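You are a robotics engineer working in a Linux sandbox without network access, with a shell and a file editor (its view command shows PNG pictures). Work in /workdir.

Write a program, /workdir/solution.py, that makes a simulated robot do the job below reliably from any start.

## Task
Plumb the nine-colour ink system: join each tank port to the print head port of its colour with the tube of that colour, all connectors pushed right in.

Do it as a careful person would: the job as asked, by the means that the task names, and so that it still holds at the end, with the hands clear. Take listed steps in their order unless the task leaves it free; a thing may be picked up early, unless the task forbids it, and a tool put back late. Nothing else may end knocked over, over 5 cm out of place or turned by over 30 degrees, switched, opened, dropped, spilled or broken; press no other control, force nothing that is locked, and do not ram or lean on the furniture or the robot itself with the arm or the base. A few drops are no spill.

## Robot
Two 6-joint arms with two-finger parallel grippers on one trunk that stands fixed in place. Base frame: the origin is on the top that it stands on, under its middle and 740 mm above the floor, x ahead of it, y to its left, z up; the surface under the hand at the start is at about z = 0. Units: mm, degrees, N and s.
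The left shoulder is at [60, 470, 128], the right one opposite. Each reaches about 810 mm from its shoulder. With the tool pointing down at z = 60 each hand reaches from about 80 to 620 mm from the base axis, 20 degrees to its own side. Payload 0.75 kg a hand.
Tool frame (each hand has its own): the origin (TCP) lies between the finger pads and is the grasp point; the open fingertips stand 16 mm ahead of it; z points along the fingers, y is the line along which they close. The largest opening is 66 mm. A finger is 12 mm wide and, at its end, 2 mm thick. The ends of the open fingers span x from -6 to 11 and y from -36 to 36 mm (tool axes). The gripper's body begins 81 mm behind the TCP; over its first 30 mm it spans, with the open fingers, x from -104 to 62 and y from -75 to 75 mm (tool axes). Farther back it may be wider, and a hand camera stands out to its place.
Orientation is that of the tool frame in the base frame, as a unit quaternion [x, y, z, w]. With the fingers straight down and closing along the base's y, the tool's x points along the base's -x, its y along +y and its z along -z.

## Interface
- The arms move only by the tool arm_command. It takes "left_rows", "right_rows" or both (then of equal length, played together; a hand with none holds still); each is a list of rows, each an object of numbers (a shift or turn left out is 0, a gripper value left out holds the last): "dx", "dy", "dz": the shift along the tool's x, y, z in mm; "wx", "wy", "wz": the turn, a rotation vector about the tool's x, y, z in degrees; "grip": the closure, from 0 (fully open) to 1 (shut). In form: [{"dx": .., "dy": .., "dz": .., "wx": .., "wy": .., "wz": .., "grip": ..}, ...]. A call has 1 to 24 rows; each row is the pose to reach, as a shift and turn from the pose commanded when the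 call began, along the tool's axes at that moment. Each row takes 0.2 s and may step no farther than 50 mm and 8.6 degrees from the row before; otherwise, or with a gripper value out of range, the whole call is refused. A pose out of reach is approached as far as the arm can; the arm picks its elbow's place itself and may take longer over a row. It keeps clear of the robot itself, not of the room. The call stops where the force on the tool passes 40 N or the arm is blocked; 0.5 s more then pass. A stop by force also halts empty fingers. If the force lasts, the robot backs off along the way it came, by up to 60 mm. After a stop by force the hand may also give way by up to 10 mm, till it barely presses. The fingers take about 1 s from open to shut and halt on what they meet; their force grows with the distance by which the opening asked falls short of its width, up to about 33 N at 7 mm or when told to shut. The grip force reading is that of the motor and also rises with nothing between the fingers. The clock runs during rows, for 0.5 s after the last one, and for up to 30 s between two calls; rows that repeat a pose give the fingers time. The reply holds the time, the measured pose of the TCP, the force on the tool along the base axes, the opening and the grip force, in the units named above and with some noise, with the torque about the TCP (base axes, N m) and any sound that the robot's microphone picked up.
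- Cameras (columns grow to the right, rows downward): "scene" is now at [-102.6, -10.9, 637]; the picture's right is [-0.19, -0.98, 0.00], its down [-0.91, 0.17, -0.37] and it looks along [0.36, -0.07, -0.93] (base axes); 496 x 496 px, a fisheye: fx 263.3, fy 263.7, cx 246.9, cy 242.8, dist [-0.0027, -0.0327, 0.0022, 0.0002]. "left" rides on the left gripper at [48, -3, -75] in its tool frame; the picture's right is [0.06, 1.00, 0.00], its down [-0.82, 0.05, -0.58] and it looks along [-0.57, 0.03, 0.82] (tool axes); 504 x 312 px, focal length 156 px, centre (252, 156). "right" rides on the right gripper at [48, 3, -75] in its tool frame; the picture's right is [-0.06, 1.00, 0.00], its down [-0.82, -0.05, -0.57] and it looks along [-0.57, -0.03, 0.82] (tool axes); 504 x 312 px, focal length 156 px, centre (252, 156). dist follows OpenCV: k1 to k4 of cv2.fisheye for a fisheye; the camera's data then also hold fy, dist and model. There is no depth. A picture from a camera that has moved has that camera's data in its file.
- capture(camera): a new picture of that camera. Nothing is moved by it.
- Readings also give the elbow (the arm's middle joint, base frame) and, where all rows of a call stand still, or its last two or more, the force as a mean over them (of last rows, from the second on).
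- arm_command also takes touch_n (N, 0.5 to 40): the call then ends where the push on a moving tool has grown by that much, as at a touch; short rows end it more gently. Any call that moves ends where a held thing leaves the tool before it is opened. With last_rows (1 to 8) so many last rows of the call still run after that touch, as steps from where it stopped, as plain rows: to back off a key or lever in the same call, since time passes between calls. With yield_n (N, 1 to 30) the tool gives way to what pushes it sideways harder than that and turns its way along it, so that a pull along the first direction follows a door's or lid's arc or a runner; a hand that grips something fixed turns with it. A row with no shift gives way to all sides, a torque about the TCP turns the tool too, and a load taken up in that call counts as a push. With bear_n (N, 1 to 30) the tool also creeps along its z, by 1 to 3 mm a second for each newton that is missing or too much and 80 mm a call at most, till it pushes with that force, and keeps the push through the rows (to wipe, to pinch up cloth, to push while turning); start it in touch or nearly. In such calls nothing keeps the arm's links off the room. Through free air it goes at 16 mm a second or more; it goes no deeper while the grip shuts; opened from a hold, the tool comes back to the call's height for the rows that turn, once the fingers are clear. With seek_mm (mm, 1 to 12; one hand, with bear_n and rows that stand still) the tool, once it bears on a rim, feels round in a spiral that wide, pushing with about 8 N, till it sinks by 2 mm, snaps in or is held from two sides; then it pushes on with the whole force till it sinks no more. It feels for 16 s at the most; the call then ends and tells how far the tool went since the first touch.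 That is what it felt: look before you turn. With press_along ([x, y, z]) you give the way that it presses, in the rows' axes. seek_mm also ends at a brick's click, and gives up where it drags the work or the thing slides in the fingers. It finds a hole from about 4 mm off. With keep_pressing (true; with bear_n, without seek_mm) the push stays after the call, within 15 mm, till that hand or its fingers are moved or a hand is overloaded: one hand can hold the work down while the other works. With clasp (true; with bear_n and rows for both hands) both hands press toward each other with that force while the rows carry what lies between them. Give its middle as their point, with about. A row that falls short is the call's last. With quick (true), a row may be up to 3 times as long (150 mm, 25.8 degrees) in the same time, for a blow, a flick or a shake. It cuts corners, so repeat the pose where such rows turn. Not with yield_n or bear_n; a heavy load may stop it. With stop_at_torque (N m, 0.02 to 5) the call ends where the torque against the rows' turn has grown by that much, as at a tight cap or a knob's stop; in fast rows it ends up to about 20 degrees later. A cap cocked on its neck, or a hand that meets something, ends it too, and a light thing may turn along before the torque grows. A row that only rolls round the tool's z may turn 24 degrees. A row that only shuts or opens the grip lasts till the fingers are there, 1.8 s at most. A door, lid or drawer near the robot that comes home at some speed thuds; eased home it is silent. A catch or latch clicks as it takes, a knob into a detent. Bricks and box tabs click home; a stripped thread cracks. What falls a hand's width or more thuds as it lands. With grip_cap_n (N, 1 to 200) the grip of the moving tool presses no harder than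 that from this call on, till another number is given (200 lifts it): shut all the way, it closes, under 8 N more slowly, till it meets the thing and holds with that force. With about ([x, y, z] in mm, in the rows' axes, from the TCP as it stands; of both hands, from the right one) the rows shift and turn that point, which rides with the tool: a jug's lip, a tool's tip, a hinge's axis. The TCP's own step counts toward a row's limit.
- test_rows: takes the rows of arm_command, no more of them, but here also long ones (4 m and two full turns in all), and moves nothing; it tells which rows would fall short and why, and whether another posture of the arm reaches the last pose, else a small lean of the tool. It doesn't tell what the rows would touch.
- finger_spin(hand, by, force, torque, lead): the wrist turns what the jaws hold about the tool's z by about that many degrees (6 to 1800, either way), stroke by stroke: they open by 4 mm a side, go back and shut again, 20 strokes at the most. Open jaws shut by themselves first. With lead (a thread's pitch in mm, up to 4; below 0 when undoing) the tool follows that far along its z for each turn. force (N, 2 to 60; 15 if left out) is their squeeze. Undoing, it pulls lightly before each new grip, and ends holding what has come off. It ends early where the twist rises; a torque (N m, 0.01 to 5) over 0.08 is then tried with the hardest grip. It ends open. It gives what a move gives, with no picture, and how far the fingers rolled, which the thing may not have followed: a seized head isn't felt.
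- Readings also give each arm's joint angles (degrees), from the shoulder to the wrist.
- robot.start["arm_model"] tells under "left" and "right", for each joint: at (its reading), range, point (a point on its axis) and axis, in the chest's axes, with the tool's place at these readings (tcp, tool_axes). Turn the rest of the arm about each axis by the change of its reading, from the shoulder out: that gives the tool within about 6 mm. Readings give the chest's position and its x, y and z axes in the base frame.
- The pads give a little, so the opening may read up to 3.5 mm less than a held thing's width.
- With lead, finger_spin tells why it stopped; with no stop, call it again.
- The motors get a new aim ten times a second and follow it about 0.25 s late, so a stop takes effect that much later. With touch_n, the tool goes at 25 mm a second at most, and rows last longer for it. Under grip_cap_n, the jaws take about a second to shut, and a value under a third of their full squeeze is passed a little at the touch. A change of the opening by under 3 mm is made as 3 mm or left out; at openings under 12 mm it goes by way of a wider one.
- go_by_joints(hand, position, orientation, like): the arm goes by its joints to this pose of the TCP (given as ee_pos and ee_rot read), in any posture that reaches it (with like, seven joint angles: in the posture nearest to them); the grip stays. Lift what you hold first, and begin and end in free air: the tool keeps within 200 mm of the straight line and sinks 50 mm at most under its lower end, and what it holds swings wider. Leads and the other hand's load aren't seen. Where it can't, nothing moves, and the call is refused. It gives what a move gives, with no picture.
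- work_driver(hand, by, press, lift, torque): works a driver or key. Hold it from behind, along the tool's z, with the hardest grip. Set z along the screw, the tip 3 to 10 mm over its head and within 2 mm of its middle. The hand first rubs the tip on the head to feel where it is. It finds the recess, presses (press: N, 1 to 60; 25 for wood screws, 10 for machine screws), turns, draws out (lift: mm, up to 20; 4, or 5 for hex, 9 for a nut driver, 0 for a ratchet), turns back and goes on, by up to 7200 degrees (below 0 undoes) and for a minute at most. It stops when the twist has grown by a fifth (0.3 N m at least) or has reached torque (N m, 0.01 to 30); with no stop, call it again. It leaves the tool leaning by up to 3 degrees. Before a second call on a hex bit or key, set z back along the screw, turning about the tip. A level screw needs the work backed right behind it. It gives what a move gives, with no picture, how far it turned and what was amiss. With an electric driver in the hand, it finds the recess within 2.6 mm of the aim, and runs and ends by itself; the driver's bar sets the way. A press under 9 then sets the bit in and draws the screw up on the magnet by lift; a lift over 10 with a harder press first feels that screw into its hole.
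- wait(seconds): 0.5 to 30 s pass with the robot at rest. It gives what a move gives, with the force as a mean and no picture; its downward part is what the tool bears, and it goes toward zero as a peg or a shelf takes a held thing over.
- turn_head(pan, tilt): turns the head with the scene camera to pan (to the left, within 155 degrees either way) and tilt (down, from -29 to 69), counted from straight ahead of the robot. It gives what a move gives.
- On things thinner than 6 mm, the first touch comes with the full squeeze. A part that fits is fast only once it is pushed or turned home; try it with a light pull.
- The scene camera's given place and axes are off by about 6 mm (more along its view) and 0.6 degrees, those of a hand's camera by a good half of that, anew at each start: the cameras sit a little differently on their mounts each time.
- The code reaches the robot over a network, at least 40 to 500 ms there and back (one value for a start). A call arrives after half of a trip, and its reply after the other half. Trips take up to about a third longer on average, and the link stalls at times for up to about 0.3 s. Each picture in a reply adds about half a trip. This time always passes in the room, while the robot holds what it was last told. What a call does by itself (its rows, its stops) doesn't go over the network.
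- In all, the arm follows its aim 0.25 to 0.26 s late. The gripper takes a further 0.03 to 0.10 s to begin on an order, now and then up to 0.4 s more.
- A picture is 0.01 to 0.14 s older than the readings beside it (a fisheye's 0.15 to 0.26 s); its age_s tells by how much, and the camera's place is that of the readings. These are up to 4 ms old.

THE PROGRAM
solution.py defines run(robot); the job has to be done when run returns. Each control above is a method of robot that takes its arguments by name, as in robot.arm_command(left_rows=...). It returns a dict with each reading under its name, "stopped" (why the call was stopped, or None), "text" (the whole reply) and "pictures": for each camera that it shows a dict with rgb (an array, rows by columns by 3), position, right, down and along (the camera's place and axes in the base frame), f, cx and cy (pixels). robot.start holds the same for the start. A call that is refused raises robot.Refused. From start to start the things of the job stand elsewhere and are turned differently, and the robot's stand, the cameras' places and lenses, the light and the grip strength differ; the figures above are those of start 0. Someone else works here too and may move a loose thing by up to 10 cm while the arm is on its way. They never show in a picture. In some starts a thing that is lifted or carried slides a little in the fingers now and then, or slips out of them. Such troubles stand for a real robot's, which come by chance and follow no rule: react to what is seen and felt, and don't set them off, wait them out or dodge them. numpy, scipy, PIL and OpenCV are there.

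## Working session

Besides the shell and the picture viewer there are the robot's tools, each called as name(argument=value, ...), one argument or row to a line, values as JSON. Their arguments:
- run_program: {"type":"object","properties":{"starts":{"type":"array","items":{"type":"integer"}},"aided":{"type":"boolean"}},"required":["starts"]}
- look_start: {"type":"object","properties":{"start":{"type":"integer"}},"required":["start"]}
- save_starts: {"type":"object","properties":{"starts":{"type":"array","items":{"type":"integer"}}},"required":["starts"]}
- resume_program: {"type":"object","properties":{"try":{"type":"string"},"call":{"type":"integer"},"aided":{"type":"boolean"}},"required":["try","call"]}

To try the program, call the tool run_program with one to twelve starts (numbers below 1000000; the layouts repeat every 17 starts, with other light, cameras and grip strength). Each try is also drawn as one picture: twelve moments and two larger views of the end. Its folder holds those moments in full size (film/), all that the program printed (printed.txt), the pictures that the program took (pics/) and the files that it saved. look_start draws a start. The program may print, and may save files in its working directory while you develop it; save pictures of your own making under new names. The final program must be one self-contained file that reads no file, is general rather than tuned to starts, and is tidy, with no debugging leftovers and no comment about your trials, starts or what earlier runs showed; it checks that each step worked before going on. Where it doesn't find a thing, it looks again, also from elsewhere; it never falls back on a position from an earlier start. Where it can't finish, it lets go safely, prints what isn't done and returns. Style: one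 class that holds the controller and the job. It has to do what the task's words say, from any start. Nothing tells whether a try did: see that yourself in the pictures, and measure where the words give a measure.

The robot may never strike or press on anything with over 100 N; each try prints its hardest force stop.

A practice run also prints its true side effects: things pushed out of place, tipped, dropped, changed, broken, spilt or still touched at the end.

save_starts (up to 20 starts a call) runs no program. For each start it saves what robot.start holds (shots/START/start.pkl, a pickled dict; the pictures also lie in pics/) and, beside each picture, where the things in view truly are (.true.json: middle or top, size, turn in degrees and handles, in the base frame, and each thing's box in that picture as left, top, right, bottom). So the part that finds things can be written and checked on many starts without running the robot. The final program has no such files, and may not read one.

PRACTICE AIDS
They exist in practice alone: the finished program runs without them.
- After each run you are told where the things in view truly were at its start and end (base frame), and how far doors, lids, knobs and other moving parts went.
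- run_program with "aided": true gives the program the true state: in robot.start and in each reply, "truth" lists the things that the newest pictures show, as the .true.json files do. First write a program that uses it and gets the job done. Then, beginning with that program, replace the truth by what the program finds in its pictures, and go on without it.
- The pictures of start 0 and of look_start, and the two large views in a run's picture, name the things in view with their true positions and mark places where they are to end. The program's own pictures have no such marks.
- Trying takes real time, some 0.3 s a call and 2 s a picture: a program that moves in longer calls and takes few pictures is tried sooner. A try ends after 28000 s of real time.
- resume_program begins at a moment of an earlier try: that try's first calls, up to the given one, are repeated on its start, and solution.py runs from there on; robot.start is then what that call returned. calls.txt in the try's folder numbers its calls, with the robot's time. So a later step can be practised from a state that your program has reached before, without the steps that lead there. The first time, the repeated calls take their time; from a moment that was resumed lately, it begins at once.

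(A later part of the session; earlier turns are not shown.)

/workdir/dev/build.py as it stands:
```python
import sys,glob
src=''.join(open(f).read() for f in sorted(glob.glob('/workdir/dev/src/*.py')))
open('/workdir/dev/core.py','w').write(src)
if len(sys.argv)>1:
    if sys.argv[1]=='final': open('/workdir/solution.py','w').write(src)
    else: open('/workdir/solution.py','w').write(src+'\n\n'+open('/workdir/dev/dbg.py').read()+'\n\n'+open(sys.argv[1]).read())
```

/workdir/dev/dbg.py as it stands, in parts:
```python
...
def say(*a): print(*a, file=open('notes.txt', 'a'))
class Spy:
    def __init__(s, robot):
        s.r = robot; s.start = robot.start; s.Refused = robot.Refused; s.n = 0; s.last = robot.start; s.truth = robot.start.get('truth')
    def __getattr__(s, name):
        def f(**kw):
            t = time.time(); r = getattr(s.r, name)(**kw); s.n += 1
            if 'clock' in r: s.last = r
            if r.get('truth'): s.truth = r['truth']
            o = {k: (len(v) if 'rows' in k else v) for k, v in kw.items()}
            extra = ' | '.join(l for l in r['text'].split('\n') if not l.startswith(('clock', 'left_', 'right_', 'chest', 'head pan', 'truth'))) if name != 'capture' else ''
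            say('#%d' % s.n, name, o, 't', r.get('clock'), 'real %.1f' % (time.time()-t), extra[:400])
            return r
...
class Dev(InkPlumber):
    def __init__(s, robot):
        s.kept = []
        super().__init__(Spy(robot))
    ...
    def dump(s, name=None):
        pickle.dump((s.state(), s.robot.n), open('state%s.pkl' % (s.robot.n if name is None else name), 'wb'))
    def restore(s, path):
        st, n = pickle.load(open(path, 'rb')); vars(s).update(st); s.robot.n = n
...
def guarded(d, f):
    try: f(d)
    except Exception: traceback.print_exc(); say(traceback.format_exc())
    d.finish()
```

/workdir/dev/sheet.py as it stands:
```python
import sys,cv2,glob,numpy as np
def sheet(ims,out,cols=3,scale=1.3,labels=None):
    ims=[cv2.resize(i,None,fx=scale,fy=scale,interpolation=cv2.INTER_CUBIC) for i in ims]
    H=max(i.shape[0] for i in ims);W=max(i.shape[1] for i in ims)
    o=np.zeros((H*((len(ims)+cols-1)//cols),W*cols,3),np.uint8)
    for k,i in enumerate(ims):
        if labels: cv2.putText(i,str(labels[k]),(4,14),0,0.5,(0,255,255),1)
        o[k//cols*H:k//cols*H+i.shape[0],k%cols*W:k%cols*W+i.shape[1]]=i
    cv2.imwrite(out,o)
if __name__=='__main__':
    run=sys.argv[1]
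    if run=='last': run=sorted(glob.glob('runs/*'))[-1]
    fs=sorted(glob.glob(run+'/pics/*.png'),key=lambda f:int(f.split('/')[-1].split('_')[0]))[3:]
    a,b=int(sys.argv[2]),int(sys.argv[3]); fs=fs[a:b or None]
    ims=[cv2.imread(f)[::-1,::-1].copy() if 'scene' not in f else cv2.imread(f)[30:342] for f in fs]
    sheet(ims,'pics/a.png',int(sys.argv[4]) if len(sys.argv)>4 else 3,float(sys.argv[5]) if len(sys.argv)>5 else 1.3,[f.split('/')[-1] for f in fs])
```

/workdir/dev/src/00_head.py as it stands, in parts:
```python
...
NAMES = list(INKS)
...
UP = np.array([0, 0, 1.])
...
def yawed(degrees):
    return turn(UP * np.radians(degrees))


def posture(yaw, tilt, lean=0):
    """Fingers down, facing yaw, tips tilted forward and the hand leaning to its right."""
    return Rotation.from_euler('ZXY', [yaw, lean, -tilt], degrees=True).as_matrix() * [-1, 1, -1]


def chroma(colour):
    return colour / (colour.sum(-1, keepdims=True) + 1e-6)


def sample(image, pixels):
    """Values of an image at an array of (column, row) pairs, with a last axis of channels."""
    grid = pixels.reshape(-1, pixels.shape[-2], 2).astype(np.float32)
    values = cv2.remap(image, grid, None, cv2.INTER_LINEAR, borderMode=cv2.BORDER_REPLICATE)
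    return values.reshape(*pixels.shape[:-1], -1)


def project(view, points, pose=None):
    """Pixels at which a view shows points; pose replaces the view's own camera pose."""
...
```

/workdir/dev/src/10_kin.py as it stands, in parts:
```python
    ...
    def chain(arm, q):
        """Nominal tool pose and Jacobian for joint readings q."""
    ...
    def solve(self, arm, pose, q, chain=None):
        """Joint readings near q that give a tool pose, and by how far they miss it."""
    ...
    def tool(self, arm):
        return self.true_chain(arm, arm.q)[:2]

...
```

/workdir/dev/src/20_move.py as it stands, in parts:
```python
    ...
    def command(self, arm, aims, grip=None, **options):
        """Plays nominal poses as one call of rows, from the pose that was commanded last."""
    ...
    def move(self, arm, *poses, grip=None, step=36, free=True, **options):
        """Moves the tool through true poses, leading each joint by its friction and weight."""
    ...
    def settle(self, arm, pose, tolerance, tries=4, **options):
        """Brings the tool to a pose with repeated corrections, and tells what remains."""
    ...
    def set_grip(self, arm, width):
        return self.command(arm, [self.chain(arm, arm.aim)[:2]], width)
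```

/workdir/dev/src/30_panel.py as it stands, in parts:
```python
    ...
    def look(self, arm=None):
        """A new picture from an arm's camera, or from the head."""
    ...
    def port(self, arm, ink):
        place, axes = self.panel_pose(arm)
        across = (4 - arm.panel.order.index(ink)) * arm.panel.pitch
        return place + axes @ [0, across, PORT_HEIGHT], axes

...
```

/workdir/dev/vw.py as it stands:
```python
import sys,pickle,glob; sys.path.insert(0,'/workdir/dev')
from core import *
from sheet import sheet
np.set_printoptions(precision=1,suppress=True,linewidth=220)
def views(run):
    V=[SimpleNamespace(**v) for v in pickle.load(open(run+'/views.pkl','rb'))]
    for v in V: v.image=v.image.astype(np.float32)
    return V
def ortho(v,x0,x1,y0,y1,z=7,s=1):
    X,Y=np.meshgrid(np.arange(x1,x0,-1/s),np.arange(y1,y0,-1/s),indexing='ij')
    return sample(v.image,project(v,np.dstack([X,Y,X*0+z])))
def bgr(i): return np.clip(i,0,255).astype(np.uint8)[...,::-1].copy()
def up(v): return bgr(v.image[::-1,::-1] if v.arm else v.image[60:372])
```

View /workdir/pics/a.png

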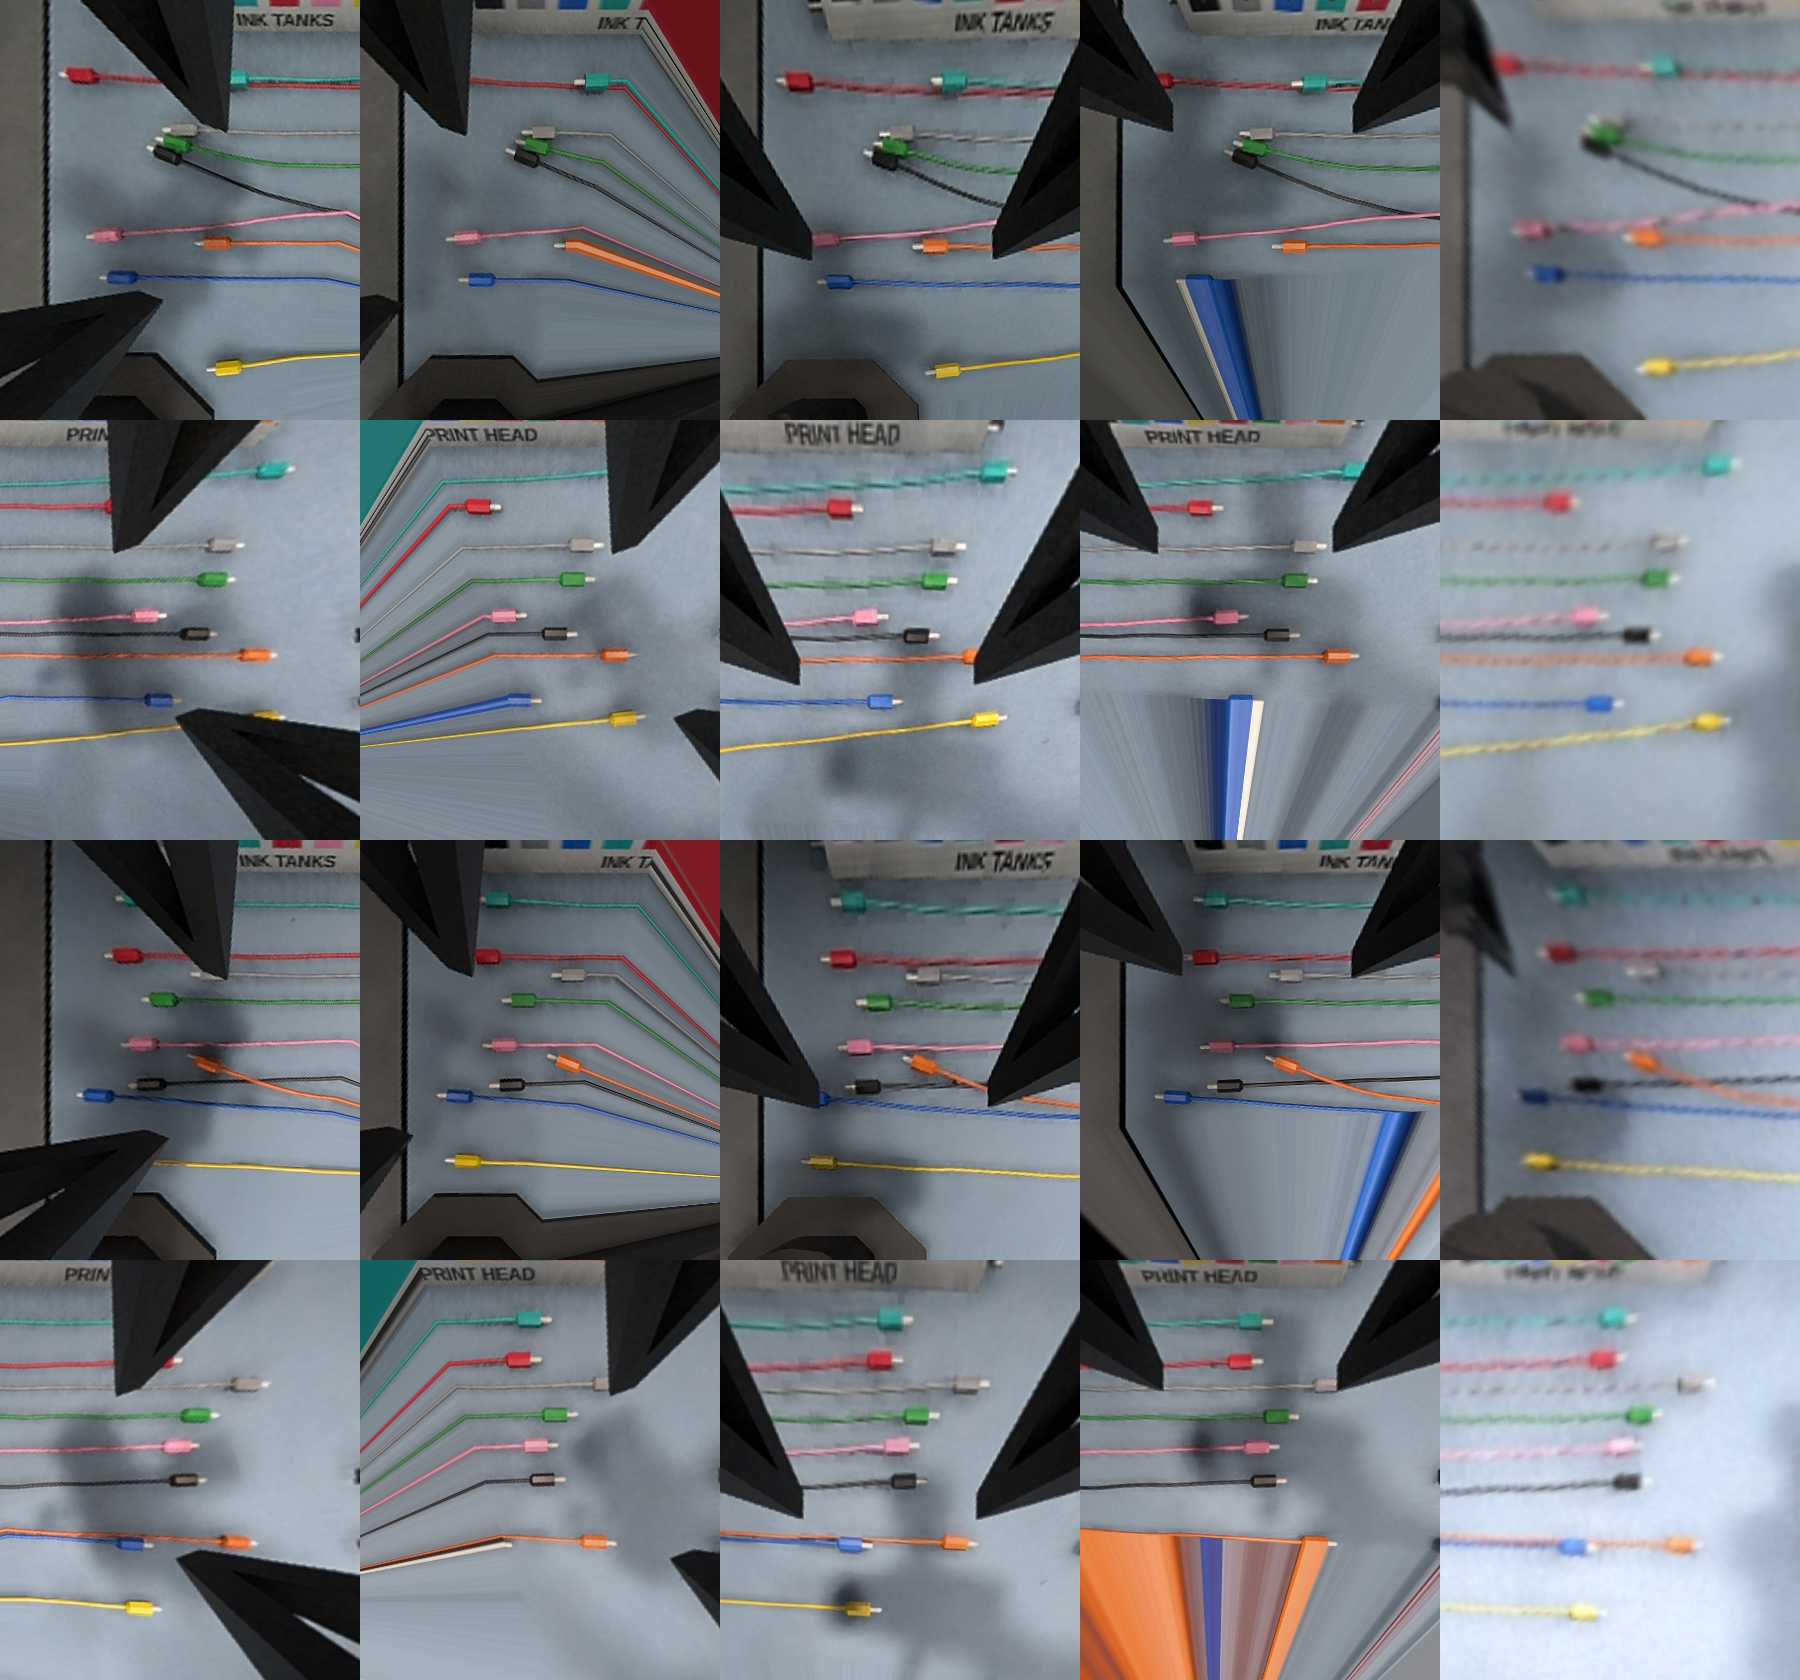

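```bash
cd /workdir; cat > dev/t4.py <<'E'
from vw import *
for run in ('runs/008_start0','runs/008_start3','runs/008_start1'):
  V=views(run); C={}
  for v in V:
    T=v.truth['things'] if isinstance(v.truth,dict) else v.truth
    for t in T:
        if 'connector' in t['name']: C[t['name'].split()[0],t['centre'][1]>150]=(t['centre'],t['yaw'])
  print(run,len(C),sorted(C.items())[:18])
E
python3 dev/t4.py | cut -c1-1200
```

```text
runs/008_start0 14 [(('black', False), ([300.0, -158.0, 6.0], 0.0)), (('black', True), ([366.0, 418.0, 6.0], -22.0)), (('blue', False), ([233.0, -122.0, 6.0], -1.0)), (('blue', True), ([241.0, 464.0, 6.0], -1.0)), (('green', False), ([355.0, -176.0, 6.0], 0.0)), (('green', True), ([377.0, 408.0, 6.0], -13.0)), (('grey', False), ([390.0, -185.0, 6.0], 0.0)), (('grey', True), ([390.0, 401.0, 6.0], 0.0)), (('orange', False), ([279.0, -218.0, 6.0], 0.0)), (('orange', True), ([276.0, 368.0, 6.0], 0.0)), (('pink', False), ([318.0, -107.0, 6.0], 2.0)), (('pink', True), ([283.0, 478.0, 6.0], 5.0)), (('yellow', False), ([215.0, -226.0, 6.0], 6.0)), (('yellow', True), ([150.0, 356.0, 6.0], 6.0))]
runs/008_start3 14 [(('black', False), ([295.0, -149.0, 6.0], 2.0)), (('black', True), ([274.0, 437.0, 6.0], 2.0)), (('blue', False), ([230.0, -95.0, 7.0], -4.0)), (('blue', True), ([263.0, 490.0, 6.0], -4.0)), (('green', False), ([360.0, -161.0, 6.0], 0.0)), (('green', True), ([360.0, 425.0, 6.0], 0.0)), (('grey', False), ([391.0, -211.0, 6.0], 1.0)), (('grey', True), ([386.0, 375.0, 6.0], 1.0)), (('orange', False), ([232.0, -200.0, 6.0], -3.0)), (('orange', True), ([298.0, 379.0, 7.0], -27.0)), (('pink', False), ([329.0, -142.0, 6.0], 1.0)), (('pink', True), ([314.0, 444.0, 6.0], 1.0)), (('yellow', False), ([166.0, -104.0, 6.0], -3.0)), (('yellow', True), ([197.0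, 481.0, 6.0], -3.0))]
runs/008_start1 14 [(('black', False), ([287.0, -108.0, 6.0], -2.0)), (('black', True), ([304.0, 478.0, 6.0], -2.0)), (('blue', False), ([240.0, -161.0, 6.0], 0.0)), (('blue', True), ([240.0, 425.0, 6.0], 0.0)), (('green', False), ([360.0, -161.0, 6.0], 0.0)), (('green', True), ([360.0, 425.0, 6.0], 0.0)), (('grey', False), ([391.0, -220.0, 6.0], 0.0)), (('grey', True), ([390.0, 366.0, 6.0], 0.0)), (('orange', False), ([354.0, -287.0, 6.0], 9.0)), (('orange', True), ([267.0, 291.0, 6.0], 5.0)), (('pink', False), ([333.0, -81.0, 7.0], -2.0)), (('pink', True), ([353.0, 504.0, 6.0], -2.0)), (('yellow', False), ([115.0, -134.0, 6.0], -9.0)), (('yellow', True), ([203.0, 446.0, 6.0], -9.0))]
```

```bash
cd /workdir; cat > dev/t5.py <<'E'
from vw import *
import matplotlib; matplotlib.use('Agg'); import matplotlib.pyplot as plt
fig,ax=plt.subplots(2,3,figsize=(18,12))
for k,run in enumerate(('runs/008_start0','runs/008_start3','runs/008_start1')):
  V=views(run)
  for j,v in enumerate(([v for v in V if v.arm=='right'][8],V[-1])):
    o=ortho(v,150,470,-260,-60); t=np.median(o.reshape(-1,3),0); b=o/t; c=chroma(b).reshape(-1,3)
    ax[j,k].scatter(c[:,0]-c[:,2],c[:,1]-1/3,c=np.clip(o.reshape(-1,3)/255,0,1),s=4); ax[j,k].set_title(str(t)); ax[j,k].grid()
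plt.tight_layout(); plt.savefig('pics/a.png',dpi=80)
E
python3 dev/t5.py
```

```text
Traceback (most recent call last):
  File "/workdir/dev/t5.py", line 2, in <module>
    import matplotlib; matplotlib.use('Agg'); import matplotlib.pyplot as plt
    ^^^^^^^^^^^^^^^^^
ModuleNotFoundError: No module named 'matplotlib'
```

```bash
cd /workdir; cat > dev/t5.py <<'E'
from vw import *
ims=[]
for j in range(3):
 for k,run in enumerate(('runs/008_start0','runs/008_start3','runs/008_start1')):
    V=views(run); v=([v for v in V if v.arm=='right'][8],[v for v in V if v.arm=='left'][8],V[-1])[j]
    o=ortho(v,150,470,-260,-60) if j!=1 else ortho(v,200,470,330,500); t=np.median(o.reshape(-1,3),0); b=o/t; c=chroma(b).reshape(-1,3)
    im=np.full((420,600,3),255,np.uint8)
    for g in np.arange(-.5,.9,.1): cv2.line(im,(int(220+g*450),0),(int(220+g*450),420),(220,220,220)); cv2.line(im,(0,int(210-g*700)),(600,int(210-g*700)),(220,220,220))
    for a,col in zip(c,o.reshape(-1,3)): cv2.circle(im,(int(220+(a[0]-a[2])*450),int(210-(a[1]-1/3)*700)),1,col[::-1].tolist(),-1)
    cv2.putText(im,str(t),(300,20),0,.5,(0,0,0)); ims.append(im)
sheet(ims,'pics/a.png',3,1)
E
python3 dev/t5.py
```

```text
(no output)
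```

View /workdir/pics/a.png

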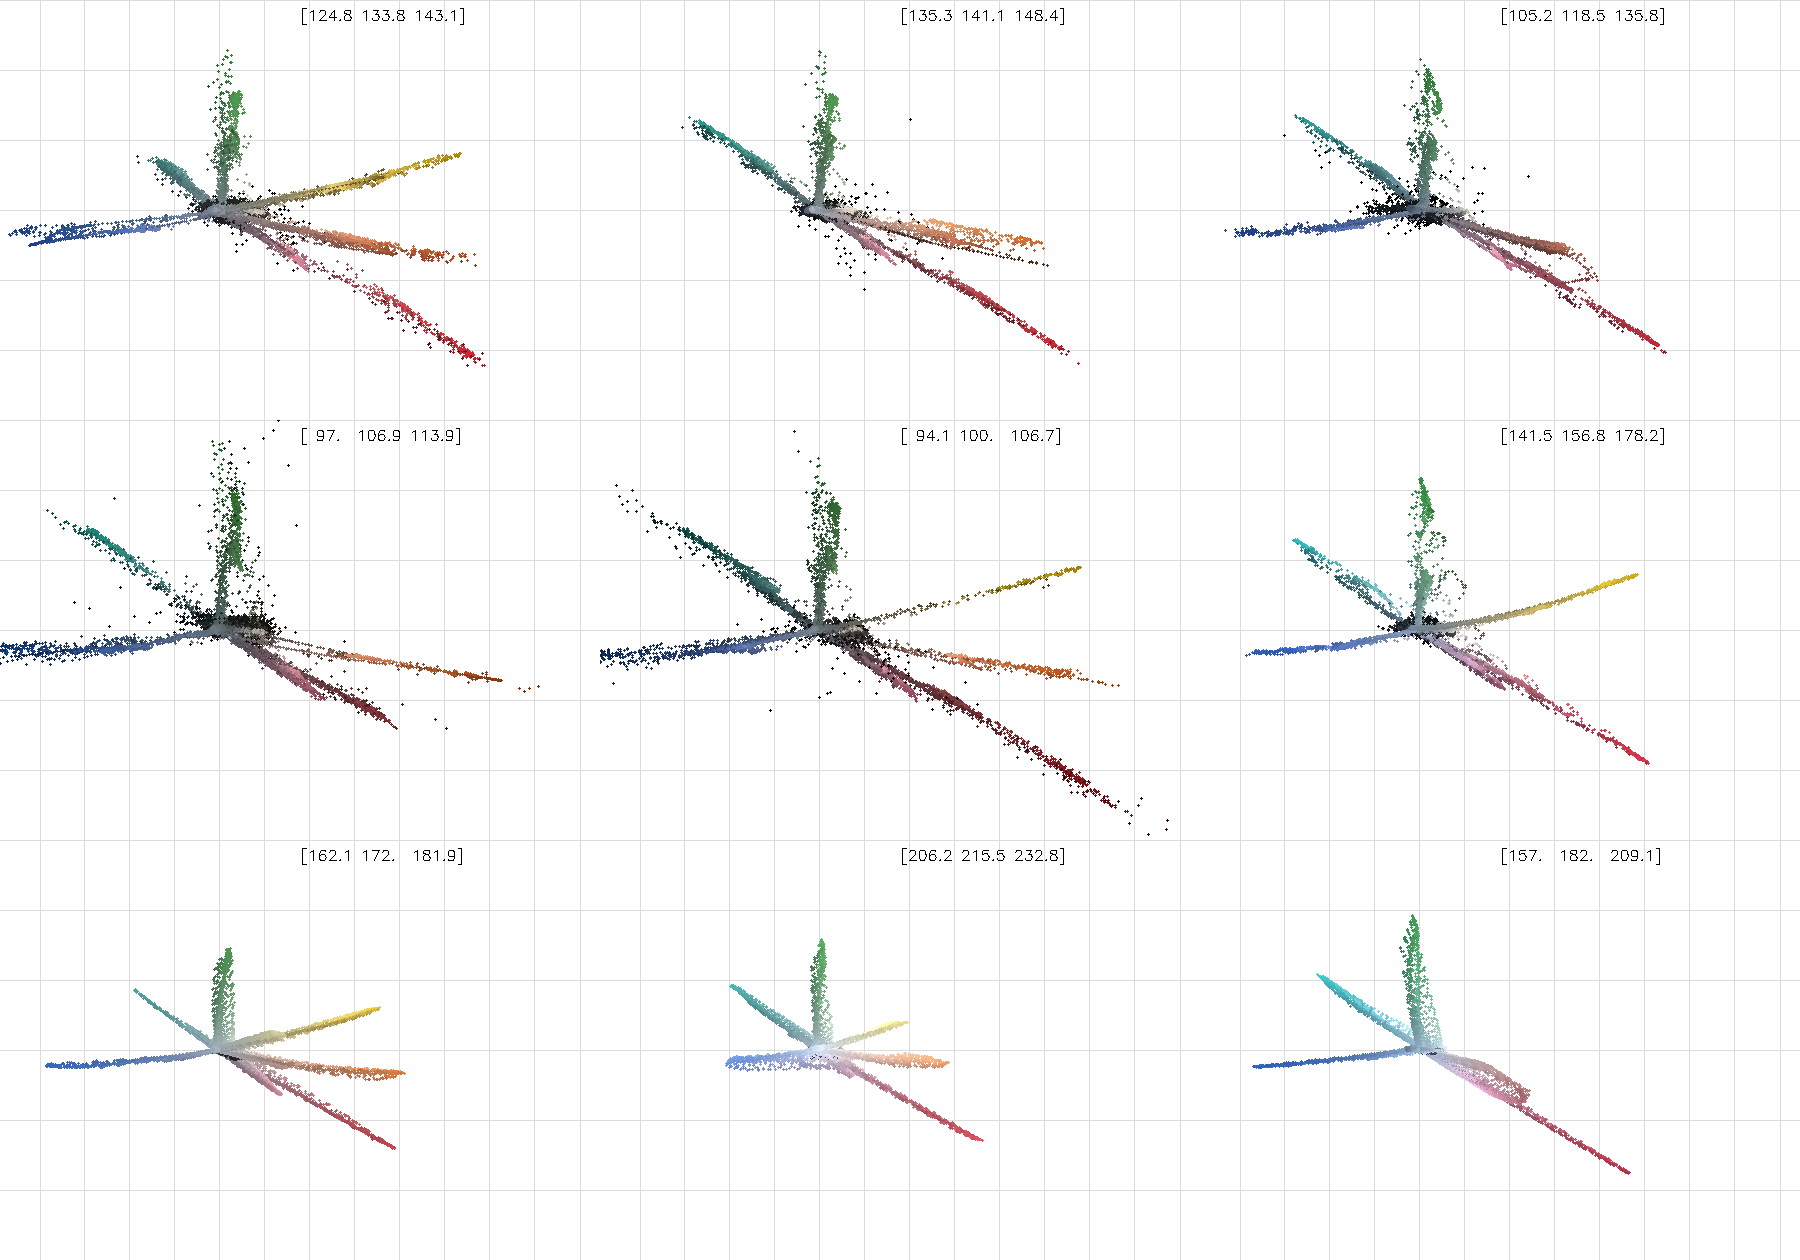

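```bash
cd /workdir; cat > dev/src/40_find.py <<'E'
    # ---------------------------------------------------------------- finding connectors

    def classify(self, view):
        """How much each pixel looks like each ink, and last like a white connector tip."""
        rows, columns = np.indices(view.image.shape[:2])
        x, y = np.meshgrid(np.arange(100, 460, 4.), np.arange(-280, 520, 4.))
        pixels = project(view, np.dstack([x, y, 0 * x]))
        size = np.array(view.image.shape[1::-1])
        seen = sample(view.image, pixels)[(np.abs(pixels - size / 2) < size / 2).all(-1)]
        seen = seen[seen.mean(1) > .5 * np.percentile(seen.mean(1), 80)]
        image = view.image / np.median(seen, 0)
        tint = chroma(image + .03)
        u, v = tint[..., 0] - tint[..., 2], (tint[..., 1] - 1 / 3) * 1.55
        hue, strength = np.degrees(np.arctan2(v, u)), np.hypot(u, v)
        ramp = lambda value, low, high: np.clip((value - low) / (high - low), 0, 1)
        near = lambda centre, spread: np.exp(-(((hue - centre + 180) % 360 - 180) / spread) ** 2)
        light = image.mean(-1)
        tone = light / (cv2.medianBlur(np.clip(light * 120, 1, 255).astype(np.uint8), 41) / 120)
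        warm = ramp(u, .02, .05) * ramp(strength, .16, .11) * ramp(np.abs(v), .05, .025)
        return np.dstack([
            ramp(light, .55, .4) * ramp(strength, .2, .14), warm * ramp(light, .3, .45),
            near(186, 22) * ramp(strength, .05, .15), near(143, 22) * ramp(strength, .05, .14),
            near(-29, 12) * ramp(strength, .18, .3),
            near(-36, 16) * ramp(strength, .05, .11) * ramp(strength, .36, .28),
            near(13, 13) * ramp(strength, .1, .2), near(-9, 11) * ramp(strength, .12, .22),
            near(84, 30) * ramp(strength, .05, .13), warm * ramp(tone, 1.05, 1.3)]).astype(np.float32)

    def find_connector(self, view, ink, middle, half, yaws):
        classes = self.classify(view)[..., [ink, -1]]
        xs, ys = (np.arange(c - h - 40, c + h + 40.1) for c, h in zip(middle[:2], half))
        x, y = np.meshgrid(xs, ys, indexing='ij')
        maps = sample(classes, project(view, np.dstack([x, y, 0 * x + 6.5])))
        u, v = np.indices((81, 81)) - 40
        found = []
        for yaw in yaws:
            c, s = yawed(yaw)[:2, 0]
            a, b = c * u + s * v, np.abs(c * v - s * u)
            box = lambda a0, a1, b0, b1: (lambda m: m / m.sum())(
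                np.clip(np.minimum(np.minimum(a - a0, a1 - a), np.minimum(b - b0, b1 - b)) + .5, 0, 1))
            kernel = (box(-18, 8, -1, 7) - .6 * box(-18, 8, 7, 12) - .3 * box(8, 15, -1, 7)
                      - .3 * box(-26, -18, 3.5, 8) + .3 * box(-38, -18, -1, 3))
            score = (cv2.filter2D(maps[..., 0], -1, kernel)
                     + cv2.filter2D(maps[..., 1], -1, .3 * box(8, 18, -1, 2.5)))[40:-40, 40:-40]
            i, j = np.unravel_index(score.argmax(), score.shape)
            found.append((score[i, j], xs[i + 40], ys[j + 40], yaw))
        return max(found)

E
cat > dev/e2.py <<'E'
def truth(d, name, near):
    T = d.robot.truth; T = T['things'] if isinstance(T, dict) else T
    T = [t for t in T if t['name'] == name+' tube connector']
    return min(T, key=lambda t: np.linalg.norm(np.array(t['centre'])-near), default=None)
def pick(d, arm, ink, guess, yaw, tilt=22, lean=0, at=-6):
    p = np.array([*guess, 0.])
    d.move(arm, (p+[0,0,70], posture(yaw, 0)), grip=66)
    s, x, y, yaw = d.find_connector(d.look(arm), ink, p, (25, 25), np.arange(yaw-20, yaw+21, 2)); say('found', s, x, y, yaw, truth(d, NAMES[ink], p))
    R = posture(yaw, tilt, lean); C = np.array([x, y, 6.]); ax = yawed(yaw)[:, 0]
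    P = C+ax*at+[0,0,-5.5]-R@[9.2,0,16]-ax*5
    d.move(arm, (P+[0,0,25], R), grip=22); d.look(arm)
    d.move(arm, (P+[0,0,6], R)); d.settle(arm, (P, R), .8, 3); d.look(arm)
    r = d.set_grip(arm, 0); say('closed', arm.width, r[arm.name+'_grasp_force'], d.tool(arm)[0]); d.look(arm); say(truth(d, NAMES[ink], p))
    p, Q = d.tool(arm); tip, axis = Q.T@(C+18*ax-p), Q.T@ax; tip[1] = axis[1] = 0; say('tip', tip, axis)
    d.move(arm, (P+[0,0,60], R)); d.look(arm); t = truth(d, NAMES[ink], p); say(t)
    return tip, axis
def front(d, arm, ink, tip, gap, tilt=22, lean=0, up=0):
    p, F = d.port(arm, ink); R = F@posture(0, tilt, lean)
    return p-F[:,0]*gap+UP*up-R@tip, R
def job(d):
    d.restore('/workdir/runs/008_start0/state86.pkl'); arm = d.right; ink = 8
    d.robot.turn_head(pan=150, tilt=-20); d.look()
    d.move(arm, (np.array([330, -200, 120.]), posture(-60, 0)))
    d.tip, axis = pick(d, arm, ink, (355, -176), -90); d.dump()
    d.move(arm, front(d, arm, ink, d.tip, 60, up=40)); d.look(arm)
    d.move(arm, front(d, arm, ink, d.tip, 25)); d.look(arm)
    d.settle(arm, front(d, arm, ink, d.tip, 8), .4); d.look(arm); say(truth(d, NAMES[ink], d.tool(arm)[0])); d.dump()
    for i in range(5):
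        d.command(arm, [d.chain(arm, arm.aim)[:2]]); say(d.tool(arm)[0], arm.force)
    for i in range(8):
        p, R, _ = d.chain(arm, arm.aim); P = (p+[.5,0,0], R); d.command(arm, [P]); arm.aim = d.solve(arm, P, arm.aim, d.chain)[0]; say(d.tool(arm)[0], arm.force)
    d.look(arm)
def run(robot): guarded(Dev(robot), job)
E
python3 dev/build.py dev/e2.py; tail -3 runs/008_start0/calls.txt | cut -c1-200; ls runs/008_start0
```

```text
84 114.3 s capture
85 117.6 s arm_command
86 117.9 s capture
calls.txt
film
film.png
notes.txt
pics
printed.txt
solution.py
state.pkl
state86.pkl
views.pkl
```

resume_program(
  try="008_start0",
  call=86,
  aided=true,
)

```text
start 0: the program crashed; ended at 118 s after 0 calls; force stops 0; side effects: none; picture: runs/009_start0/film.png
truly, at the start (base frame, mm): yellow ink tube middle [183.0, 65.0, 3.0]; yellow tube connector middle [150.0, 356.0, 6.0], turned 6.0 degrees; yellow tube connector middle [215.0, -226.0, 6.0], turned 6.0 degrees; blue ink tube middle [237.0, 171.0, 3.0]; blue tube connector middle [241.0, 464.0, 6.0], turned -1.0 degrees; blue tube connector middle [233.0, -122.0, 6.0], turned -1.0 degrees; orange ink tube middle [278.0, 75.0, 3.0]; orange tube connector middle [276.0, 368.0, 6.0], turned 0.0 degrees; orange tube connector middle [279.0, -218.0, 6.0], turned 0.0 degrees; black ink tube middle [310.0, 134.0, 3.0]; black tube connector middle [366.0, 418.0, 6.0], turned -22.0 degrees; black tube connector middle [300.0, -158.0, 6.0], turned 0.0 degrees; pink ink tube middle [306.0, 186.0, 3.0]; pink tube connector middle [283.0, 478.0, 6.0], turned 5.0 degrees; pink tube connector middle [318.0, -107.0, 6.0], turned 2.0 degrees; green ink tube middle [357.0, 117.0, 3.0]
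truly, at the end (base frame, mm): yellow ink tube middle [183.0, 65.0, 3.0]; yellow tube connector middle [150.0, 356.0, 6.0], turned 6.0 degrees; yellow tube connector middle [215.0, -226.0, 6.0], turned 6.0 degrees; blue ink tube middle [237.0, 171.0, 3.0]; blue tube connector middle [241.0, 464.0, 6.0], turned -1.0 degrees; blue tube connector middle [233.0, -122.0, 6.0], turned -1.0 degrees; orange ink tube middle [278.0, 75.0, 3.0]; orange tube connector middle [276.0, 368.0, 6.0], turned 0.0 degrees; orange tube connector middle [279.0, -218.0, 6.0], turned 0.0 degrees; black ink tube middle [310.0, 134.0, 3.0]; black tube connector middle [366.0, 418.0, 6.0], turned -22.0 degrees; black tube connector middle [300.0, -158.0, 6.0], turned 0.0 degrees; pink ink tube middle [306.0, 186.0, 3.0]; pink tube connector middle [283.0, 478.0, 6.0], turned 5.0 degrees; pink tube connector middle [318.0, -107.0, 6.0], turned 2.0 degrees; green ink tube middle [357.0, 117.0, 3.0]
Traceback (most recent call last):
  File "solution.py", line 572, in run
    def run(robot): guarded(Dev(robot), job)
                            ~~~^^^^^^^
  File "solution.py", line 512, in __init__
    super().__init__(Spy(robot))
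    ~~~~~~~~~~~~~~~~^^^^^^^^^^^^
  File "solution.py", line 85, in __init__
    self.arms = [self.describe_arm('left', 1), self.describe_arm('right', -1)]
                 ~~~~~~~~~~~~~~~~~^^^^^^^^^^^
  File "solution.py", line 92, in describe_arm
    model, picture = start['arm_model'][name], start['pictures'][name]
                                               ~~~~~~~~~~~~~~~~~^^^^^^
KeyError: 'left'
```

```bash
cd /workdir; python3 - <<'E'
s=open('dev/dbg.py').read()
s=s.replace("""    def __init__(s, robot):
        s.kept = []
        super().__init__(Spy(robot))""","""    def __init__(s, robot, path=None):
        s.kept = []
        if path: s.robot = Spy(robot); s.restore('/workdir/runs/'+path)
        else: super().__init__(Spy(robot))""").replace("'truth'))) if name","'truth', 'left joints', 'right joints'))) if name")
open('dev/dbg.py','w').write(s)
s=open('dev/e2.py').read()
s=s.replace("d.restore('/workdir/runs/008_start0/state86.pkl'); ","").replace("Dev(robot)","Dev(robot,'008_start0/state86.pkl')")
open('dev/e2.py','w').write(s)
E
python3 dev/build.py dev/e2.py
```

```text
(no output)
```

resume_program(
  try="008_start0",
  call=86,
  aided=true,
)

```text
start 0: the program ran to its end; ended at 161 s after 39 calls; force stops 0; side effects: tb green b is still touched; picture: runs/010_start0/film.png
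truly, at the start (base frame, mm): yellow ink tube middle [183.0, 65.0, 3.0]; yellow tube connector middle [150.0, 356.0, 6.0], turned 6.0 degrees; yellow tube connector middle [215.0, -226.0, 6.0], turned 6.0 degrees; blue ink tube middle [237.0, 171.0, 3.0]; blue tube connector middle [241.0, 464.0, 6.0], turned -1.0 degrees; blue tube connector middle [233.0, -122.0, 6.0], turned -1.0 degrees; orange ink tube middle [278.0, 75.0, 3.0]; orange tube connector middle [276.0, 368.0, 6.0], turned 0.0 degrees; orange tube connector middle [279.0, -218.0, 6.0], turned 0.0 degrees; black ink tube middle [310.0, 134.0, 3.0]; black tube connector middle [366.0, 418.0, 6.0], turned -22.0 degrees; black tube connector middle [300.0, -158.0, 6.0], turned 0.0 degrees; pink ink tube middle [306.0, 186.0, 3.0]; pink tube connector middle [283.0, 478.0, 6.0], turned 5.0 degrees; pink tube connector middle [318.0, -107.0, 6.0], turned 2.0 degrees; green ink tube middle [357.0, 117.0, 3.0]
truly, at the end (base frame, mm): blue ink tube middle [237.0, 171.0, 3.0]; blue tube connector middle [241.0, 464.0, 6.0], turned -1.0 degrees; orange ink tube middle [278.0, 75.0, 3.0]; orange tube connector middle [276.0, 368.0, 6.0], turned 0.0 degrees; black ink tube middle [310.0, 134.0, 3.0]; black tube connector middle [366.0, 418.0, 6.0], turned -22.0 degrees; pink ink tube middle [306.0, 186.0, 3.0]; pink tube connector middle [283.0, 478.0, 6.0], turned 5.0 degrees; green ink tube middle [364.0, 83.0, 7.0]; green tube connector middle [373.0, 370.0, 7.0], turned -7.0 degrees; green tube connector middle [470.0, -145.0, 32.0], turned 89.0 degrees; grey ink tube middle [390.0, 108.0, 3.0]; grey tube connector middle [390.0, 401.0, 6.0], turned 0.0 degrees; red ink tube middle [437.0, 212.0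, 3.0]; red tube connector middle [444.0, 505.0, 6.0], turned -2.0 degrees; red tube connector middle [429.0, -81.0, 6.0], turned -2.0 degrees
```

```bash
cd /workdir; cat > dev/sv.py <<'E'
from vw import *
run=sys.argv[1]
run=sorted(glob.glob('runs/*'))[-1] if run=='last' else glob.glob('runs/'+run)[0]
a,b=int(sys.argv[2]),int(sys.argv[3]); V=[v for v in views(run) if a<=v.n<=b]
if len(sys.argv)>6: V=[v for v in V if v.arm]
ims=[up(v) for v in V]
if len(sys.argv)>6: ims=[i[100:260,182:322].copy() for i in ims]
sheet(ims,'pics/a.png',int(sys.argv[4]),float(sys.argv[5]),[v.n for v in V])
E
cut -c1-230 runs/010*/notes.txt | grep -v capture | sed 's/ way.*//'; python3 dev/sv.py last 89 999 3 1.25
```

```text
#87 turn_head {'pan': 150, 'tilt': -20} t 121.0 real 1.7 
#89 arm_command {'right_rows': 9} t 124.1 real 1.6 
    right at [ 327.5 -203.2  123.3] err [-2.5 -3.2  3.3] [-0.2  0.3  0.6] F [-4.3 -5.3 -0.8] w 65.9
#90 arm_command {'right_rows': 5} t 125.9 real 1.0 
    right at [ 354.6 -175.7   70.1] err [-0.4  0.3  0.1] [ 0.1 -0.   0.1] F [-4.9 -5.5 -0.7] w 65.9
found 1.2058711 361.0 -179.0 -90 {'name': 'green tube connector', 'centre': [355.0, -176.0, 6.0], 'size': [14.0, 14.0, 36.0], 'yaw': 0.0, 'tilt': 90, 'foot_top_z': [-3.0, 16.0]}
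#92 arm_command {'right_rows': 4} t 128.1 real 1.2 
    right at [ 360.7 -172.1   43.5] err [-0.3 -1.6 -0.3] [-0.1  0.2 -0.3] F [-5.  -6.6  0. ] w 21.9
#94 arm_command {'right_rows': 1} t 129.5 real 0.7 
    right at [ 360.3 -171.8   23.5] err [-0.7 -1.3 -1.3] [-0.2 -0.1  0. ] F [1.7 0.7 2.3] w 21.9
#95 arm_command {'right_rows': 1} t 130.6 real 0.7 
    right at [ 362.3 -171.9   18.2] err [ 1.3 -1.4 -0.5] [-0.2  0.3 -0.1] F [-6.  -6.1  1.1] w 21.9
#96 arm_command {'right_rows': 1} t 131.8 real 0.8 
    right at [ 362.4 -168.8   23.3] err [1.4 1.8 4.5] [ 0.7 -0.3  0.1] F [ 5.1  5.9 -2.4] w 21.9
#97 arm_command {'right_rows': 1} t 132.8 real 0.8 
    right at [ 360.8 -170.1   19.7] err [-0.2  0.5  0.9] [ 0.3 -0.2  0. ] F [0.7 0.5 1.9] w 21.9
#99 arm_command {'right_rows': 1} t 134.5 real 1.1 
closed 11.9 33.0 [ 360.2 -170.6   17.1]
{'name': 'green tube connector', 'centre': [354.0, -176.0, 6.0], 'size': [14.0, 14.0, 36.0], 'yaw': 0.0, 'tilt': 90, 'foot_top_z': [-3.0, 16.0]}
tip [-20.3   0.   20.2] [-0.9  0.   0.4]
#101 arm_command {'right_rows': 3} t 136.4 real 2.0 
    right at [ 360.9 -170.7   80.5] err [-0.1 -0.2  1.7] [-0.1 -0.2  0.3] F [-1.1 -0.6 -3.1] w 11.9
{'name': 'green tube connector', 'centre': [375.0, 399.0, 6.0], 'size': [14.0, 14.0, 36.0], 'yaw': -7.0, 'tilt': 90, 'foot_top_z': [-3.0, 16.0]}
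#103 arm_command {'right_rows': 13} t 140.3 real 5.7 
    right at [ 416.  -143.1   89.4] err [ 0.5 -0.5  0.2] [ 0.   0.1 -0.2] F [ 6.1  7.1 -0.3] w 11.9
#105 arm_command {'right_rows': 2} t 142.0 real 2.4 
    right at [ 449.  -143.1   47.3] err [-1.5 -0.5 -1.9] [-0.3  0.3  0.2] F [-4.9 -4.9 -0.7] w 11.9
#107 arm_command {'right_rows': 1} t 143.4 real 1.9 
    right at [ 467.4 -143.    48.3] err [-0.1 -0.4 -0.9] [-0.   0.3  0.1] F [-6.5 -6.3 -0.2] w 11.9
#108 arm_command {'right_rows': 1} t 144.4 real 1.7 
    right at [ 467.  -140.9   48.8] err [-0.6  1.8 -0.4] [0.1 0.1 0. ] F [ 6.1  6.5 -1.5] w 11.9
#109 arm_command {'right_rows': 1} t 145.4 real 4.6 
    right at [ 467.2 -141.6   49.5] err [-0.3  1.1  0.4] [0.2 0.  0.1] F [ 7.8  8.3 -1.5] w 11.9
#110 arm_command {'right_rows': 1} t 146.4 real 2.1 
    right at [ 467.2 -143.7   48.5] err [-0.3 -1.  -0.7] [-0.4  0.   0.1] F [1.3 0.8 1.8] w 11.9
{'name': 'green tube connector', 'centre': [469.0, -142.0, 38.0], 'size': [14.0, 14.0, 36.0], 'yaw': 90.0, 'tilt': 90, 'foot_top_z': [29.0, 47.0]}
#112 arm_command {'right_rows': 1} t 147.8 real 1.5 
[ 467.  -144.4   47.5] [-0.2  0.5  2.7]
#113 arm_command {'right_rows': 1} t 148.9 real 1.2 
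[ 466.8 -144.7   47.1] [1.1 0.4 2.4]
#114 arm_command {'right_rows': 1} t 149.9 real 1.0 
[ 466.9 -144.7   47.1] [0.1 0.4 1.5]
#115 arm_command {'right_rows': 1} t 150.9 real 0.9 
[ 466.8 -144.9   46.8] [-0.6  0.3  1.3]
#116 arm_command {'right_rows': 1} t 151.9 real 0.9 
[ 466.7 -145.    46.3] [-0.1 -0.3  1. ]
#117 arm_command {'right_rows': 1} t 153.0 real 1.0 
[ 466.3 -145.1   45.5] [-2.  -1.6  1.1]
#118 arm_command {'right_rows': 1} t 154.0 real 1.5 
[ 466.2 -145.3   45.3] [-1.  -1.4  1.4]
#119 arm_command {'right_rows': 1} t 155.1 real 1.1 
[ 466.7 -146.1   45.2] [-0.9 -1.1  1.6]
#120 arm_command {'right_rows': 1} t 156.1 real 0.9 
[ 467.  -146.5   45. ] [-4.6 -3.7  0.5]
#121 arm_command {'right_rows': 1} t 157.1 real 0.8 
[ 467.1 -146.5   44.9] [-4.5 -4.3  0.3]
#122 arm_command {'right_rows': 1} t 158.0 real 1.0 
[ 467.1 -146.8   43.4] [-6.3 -4.7  0.2]
#123 arm_command {'right_rows': 1} t 159.0 real 0.8 
[ 467.4 -147.    43.4] [-4.7 -4.   1.3]
#124 arm_command {'right_rows': 1} t 160.0 real 1.2 
[ 467.6 -147.2   42.5] [-6.5 -6.1  0.1]
```

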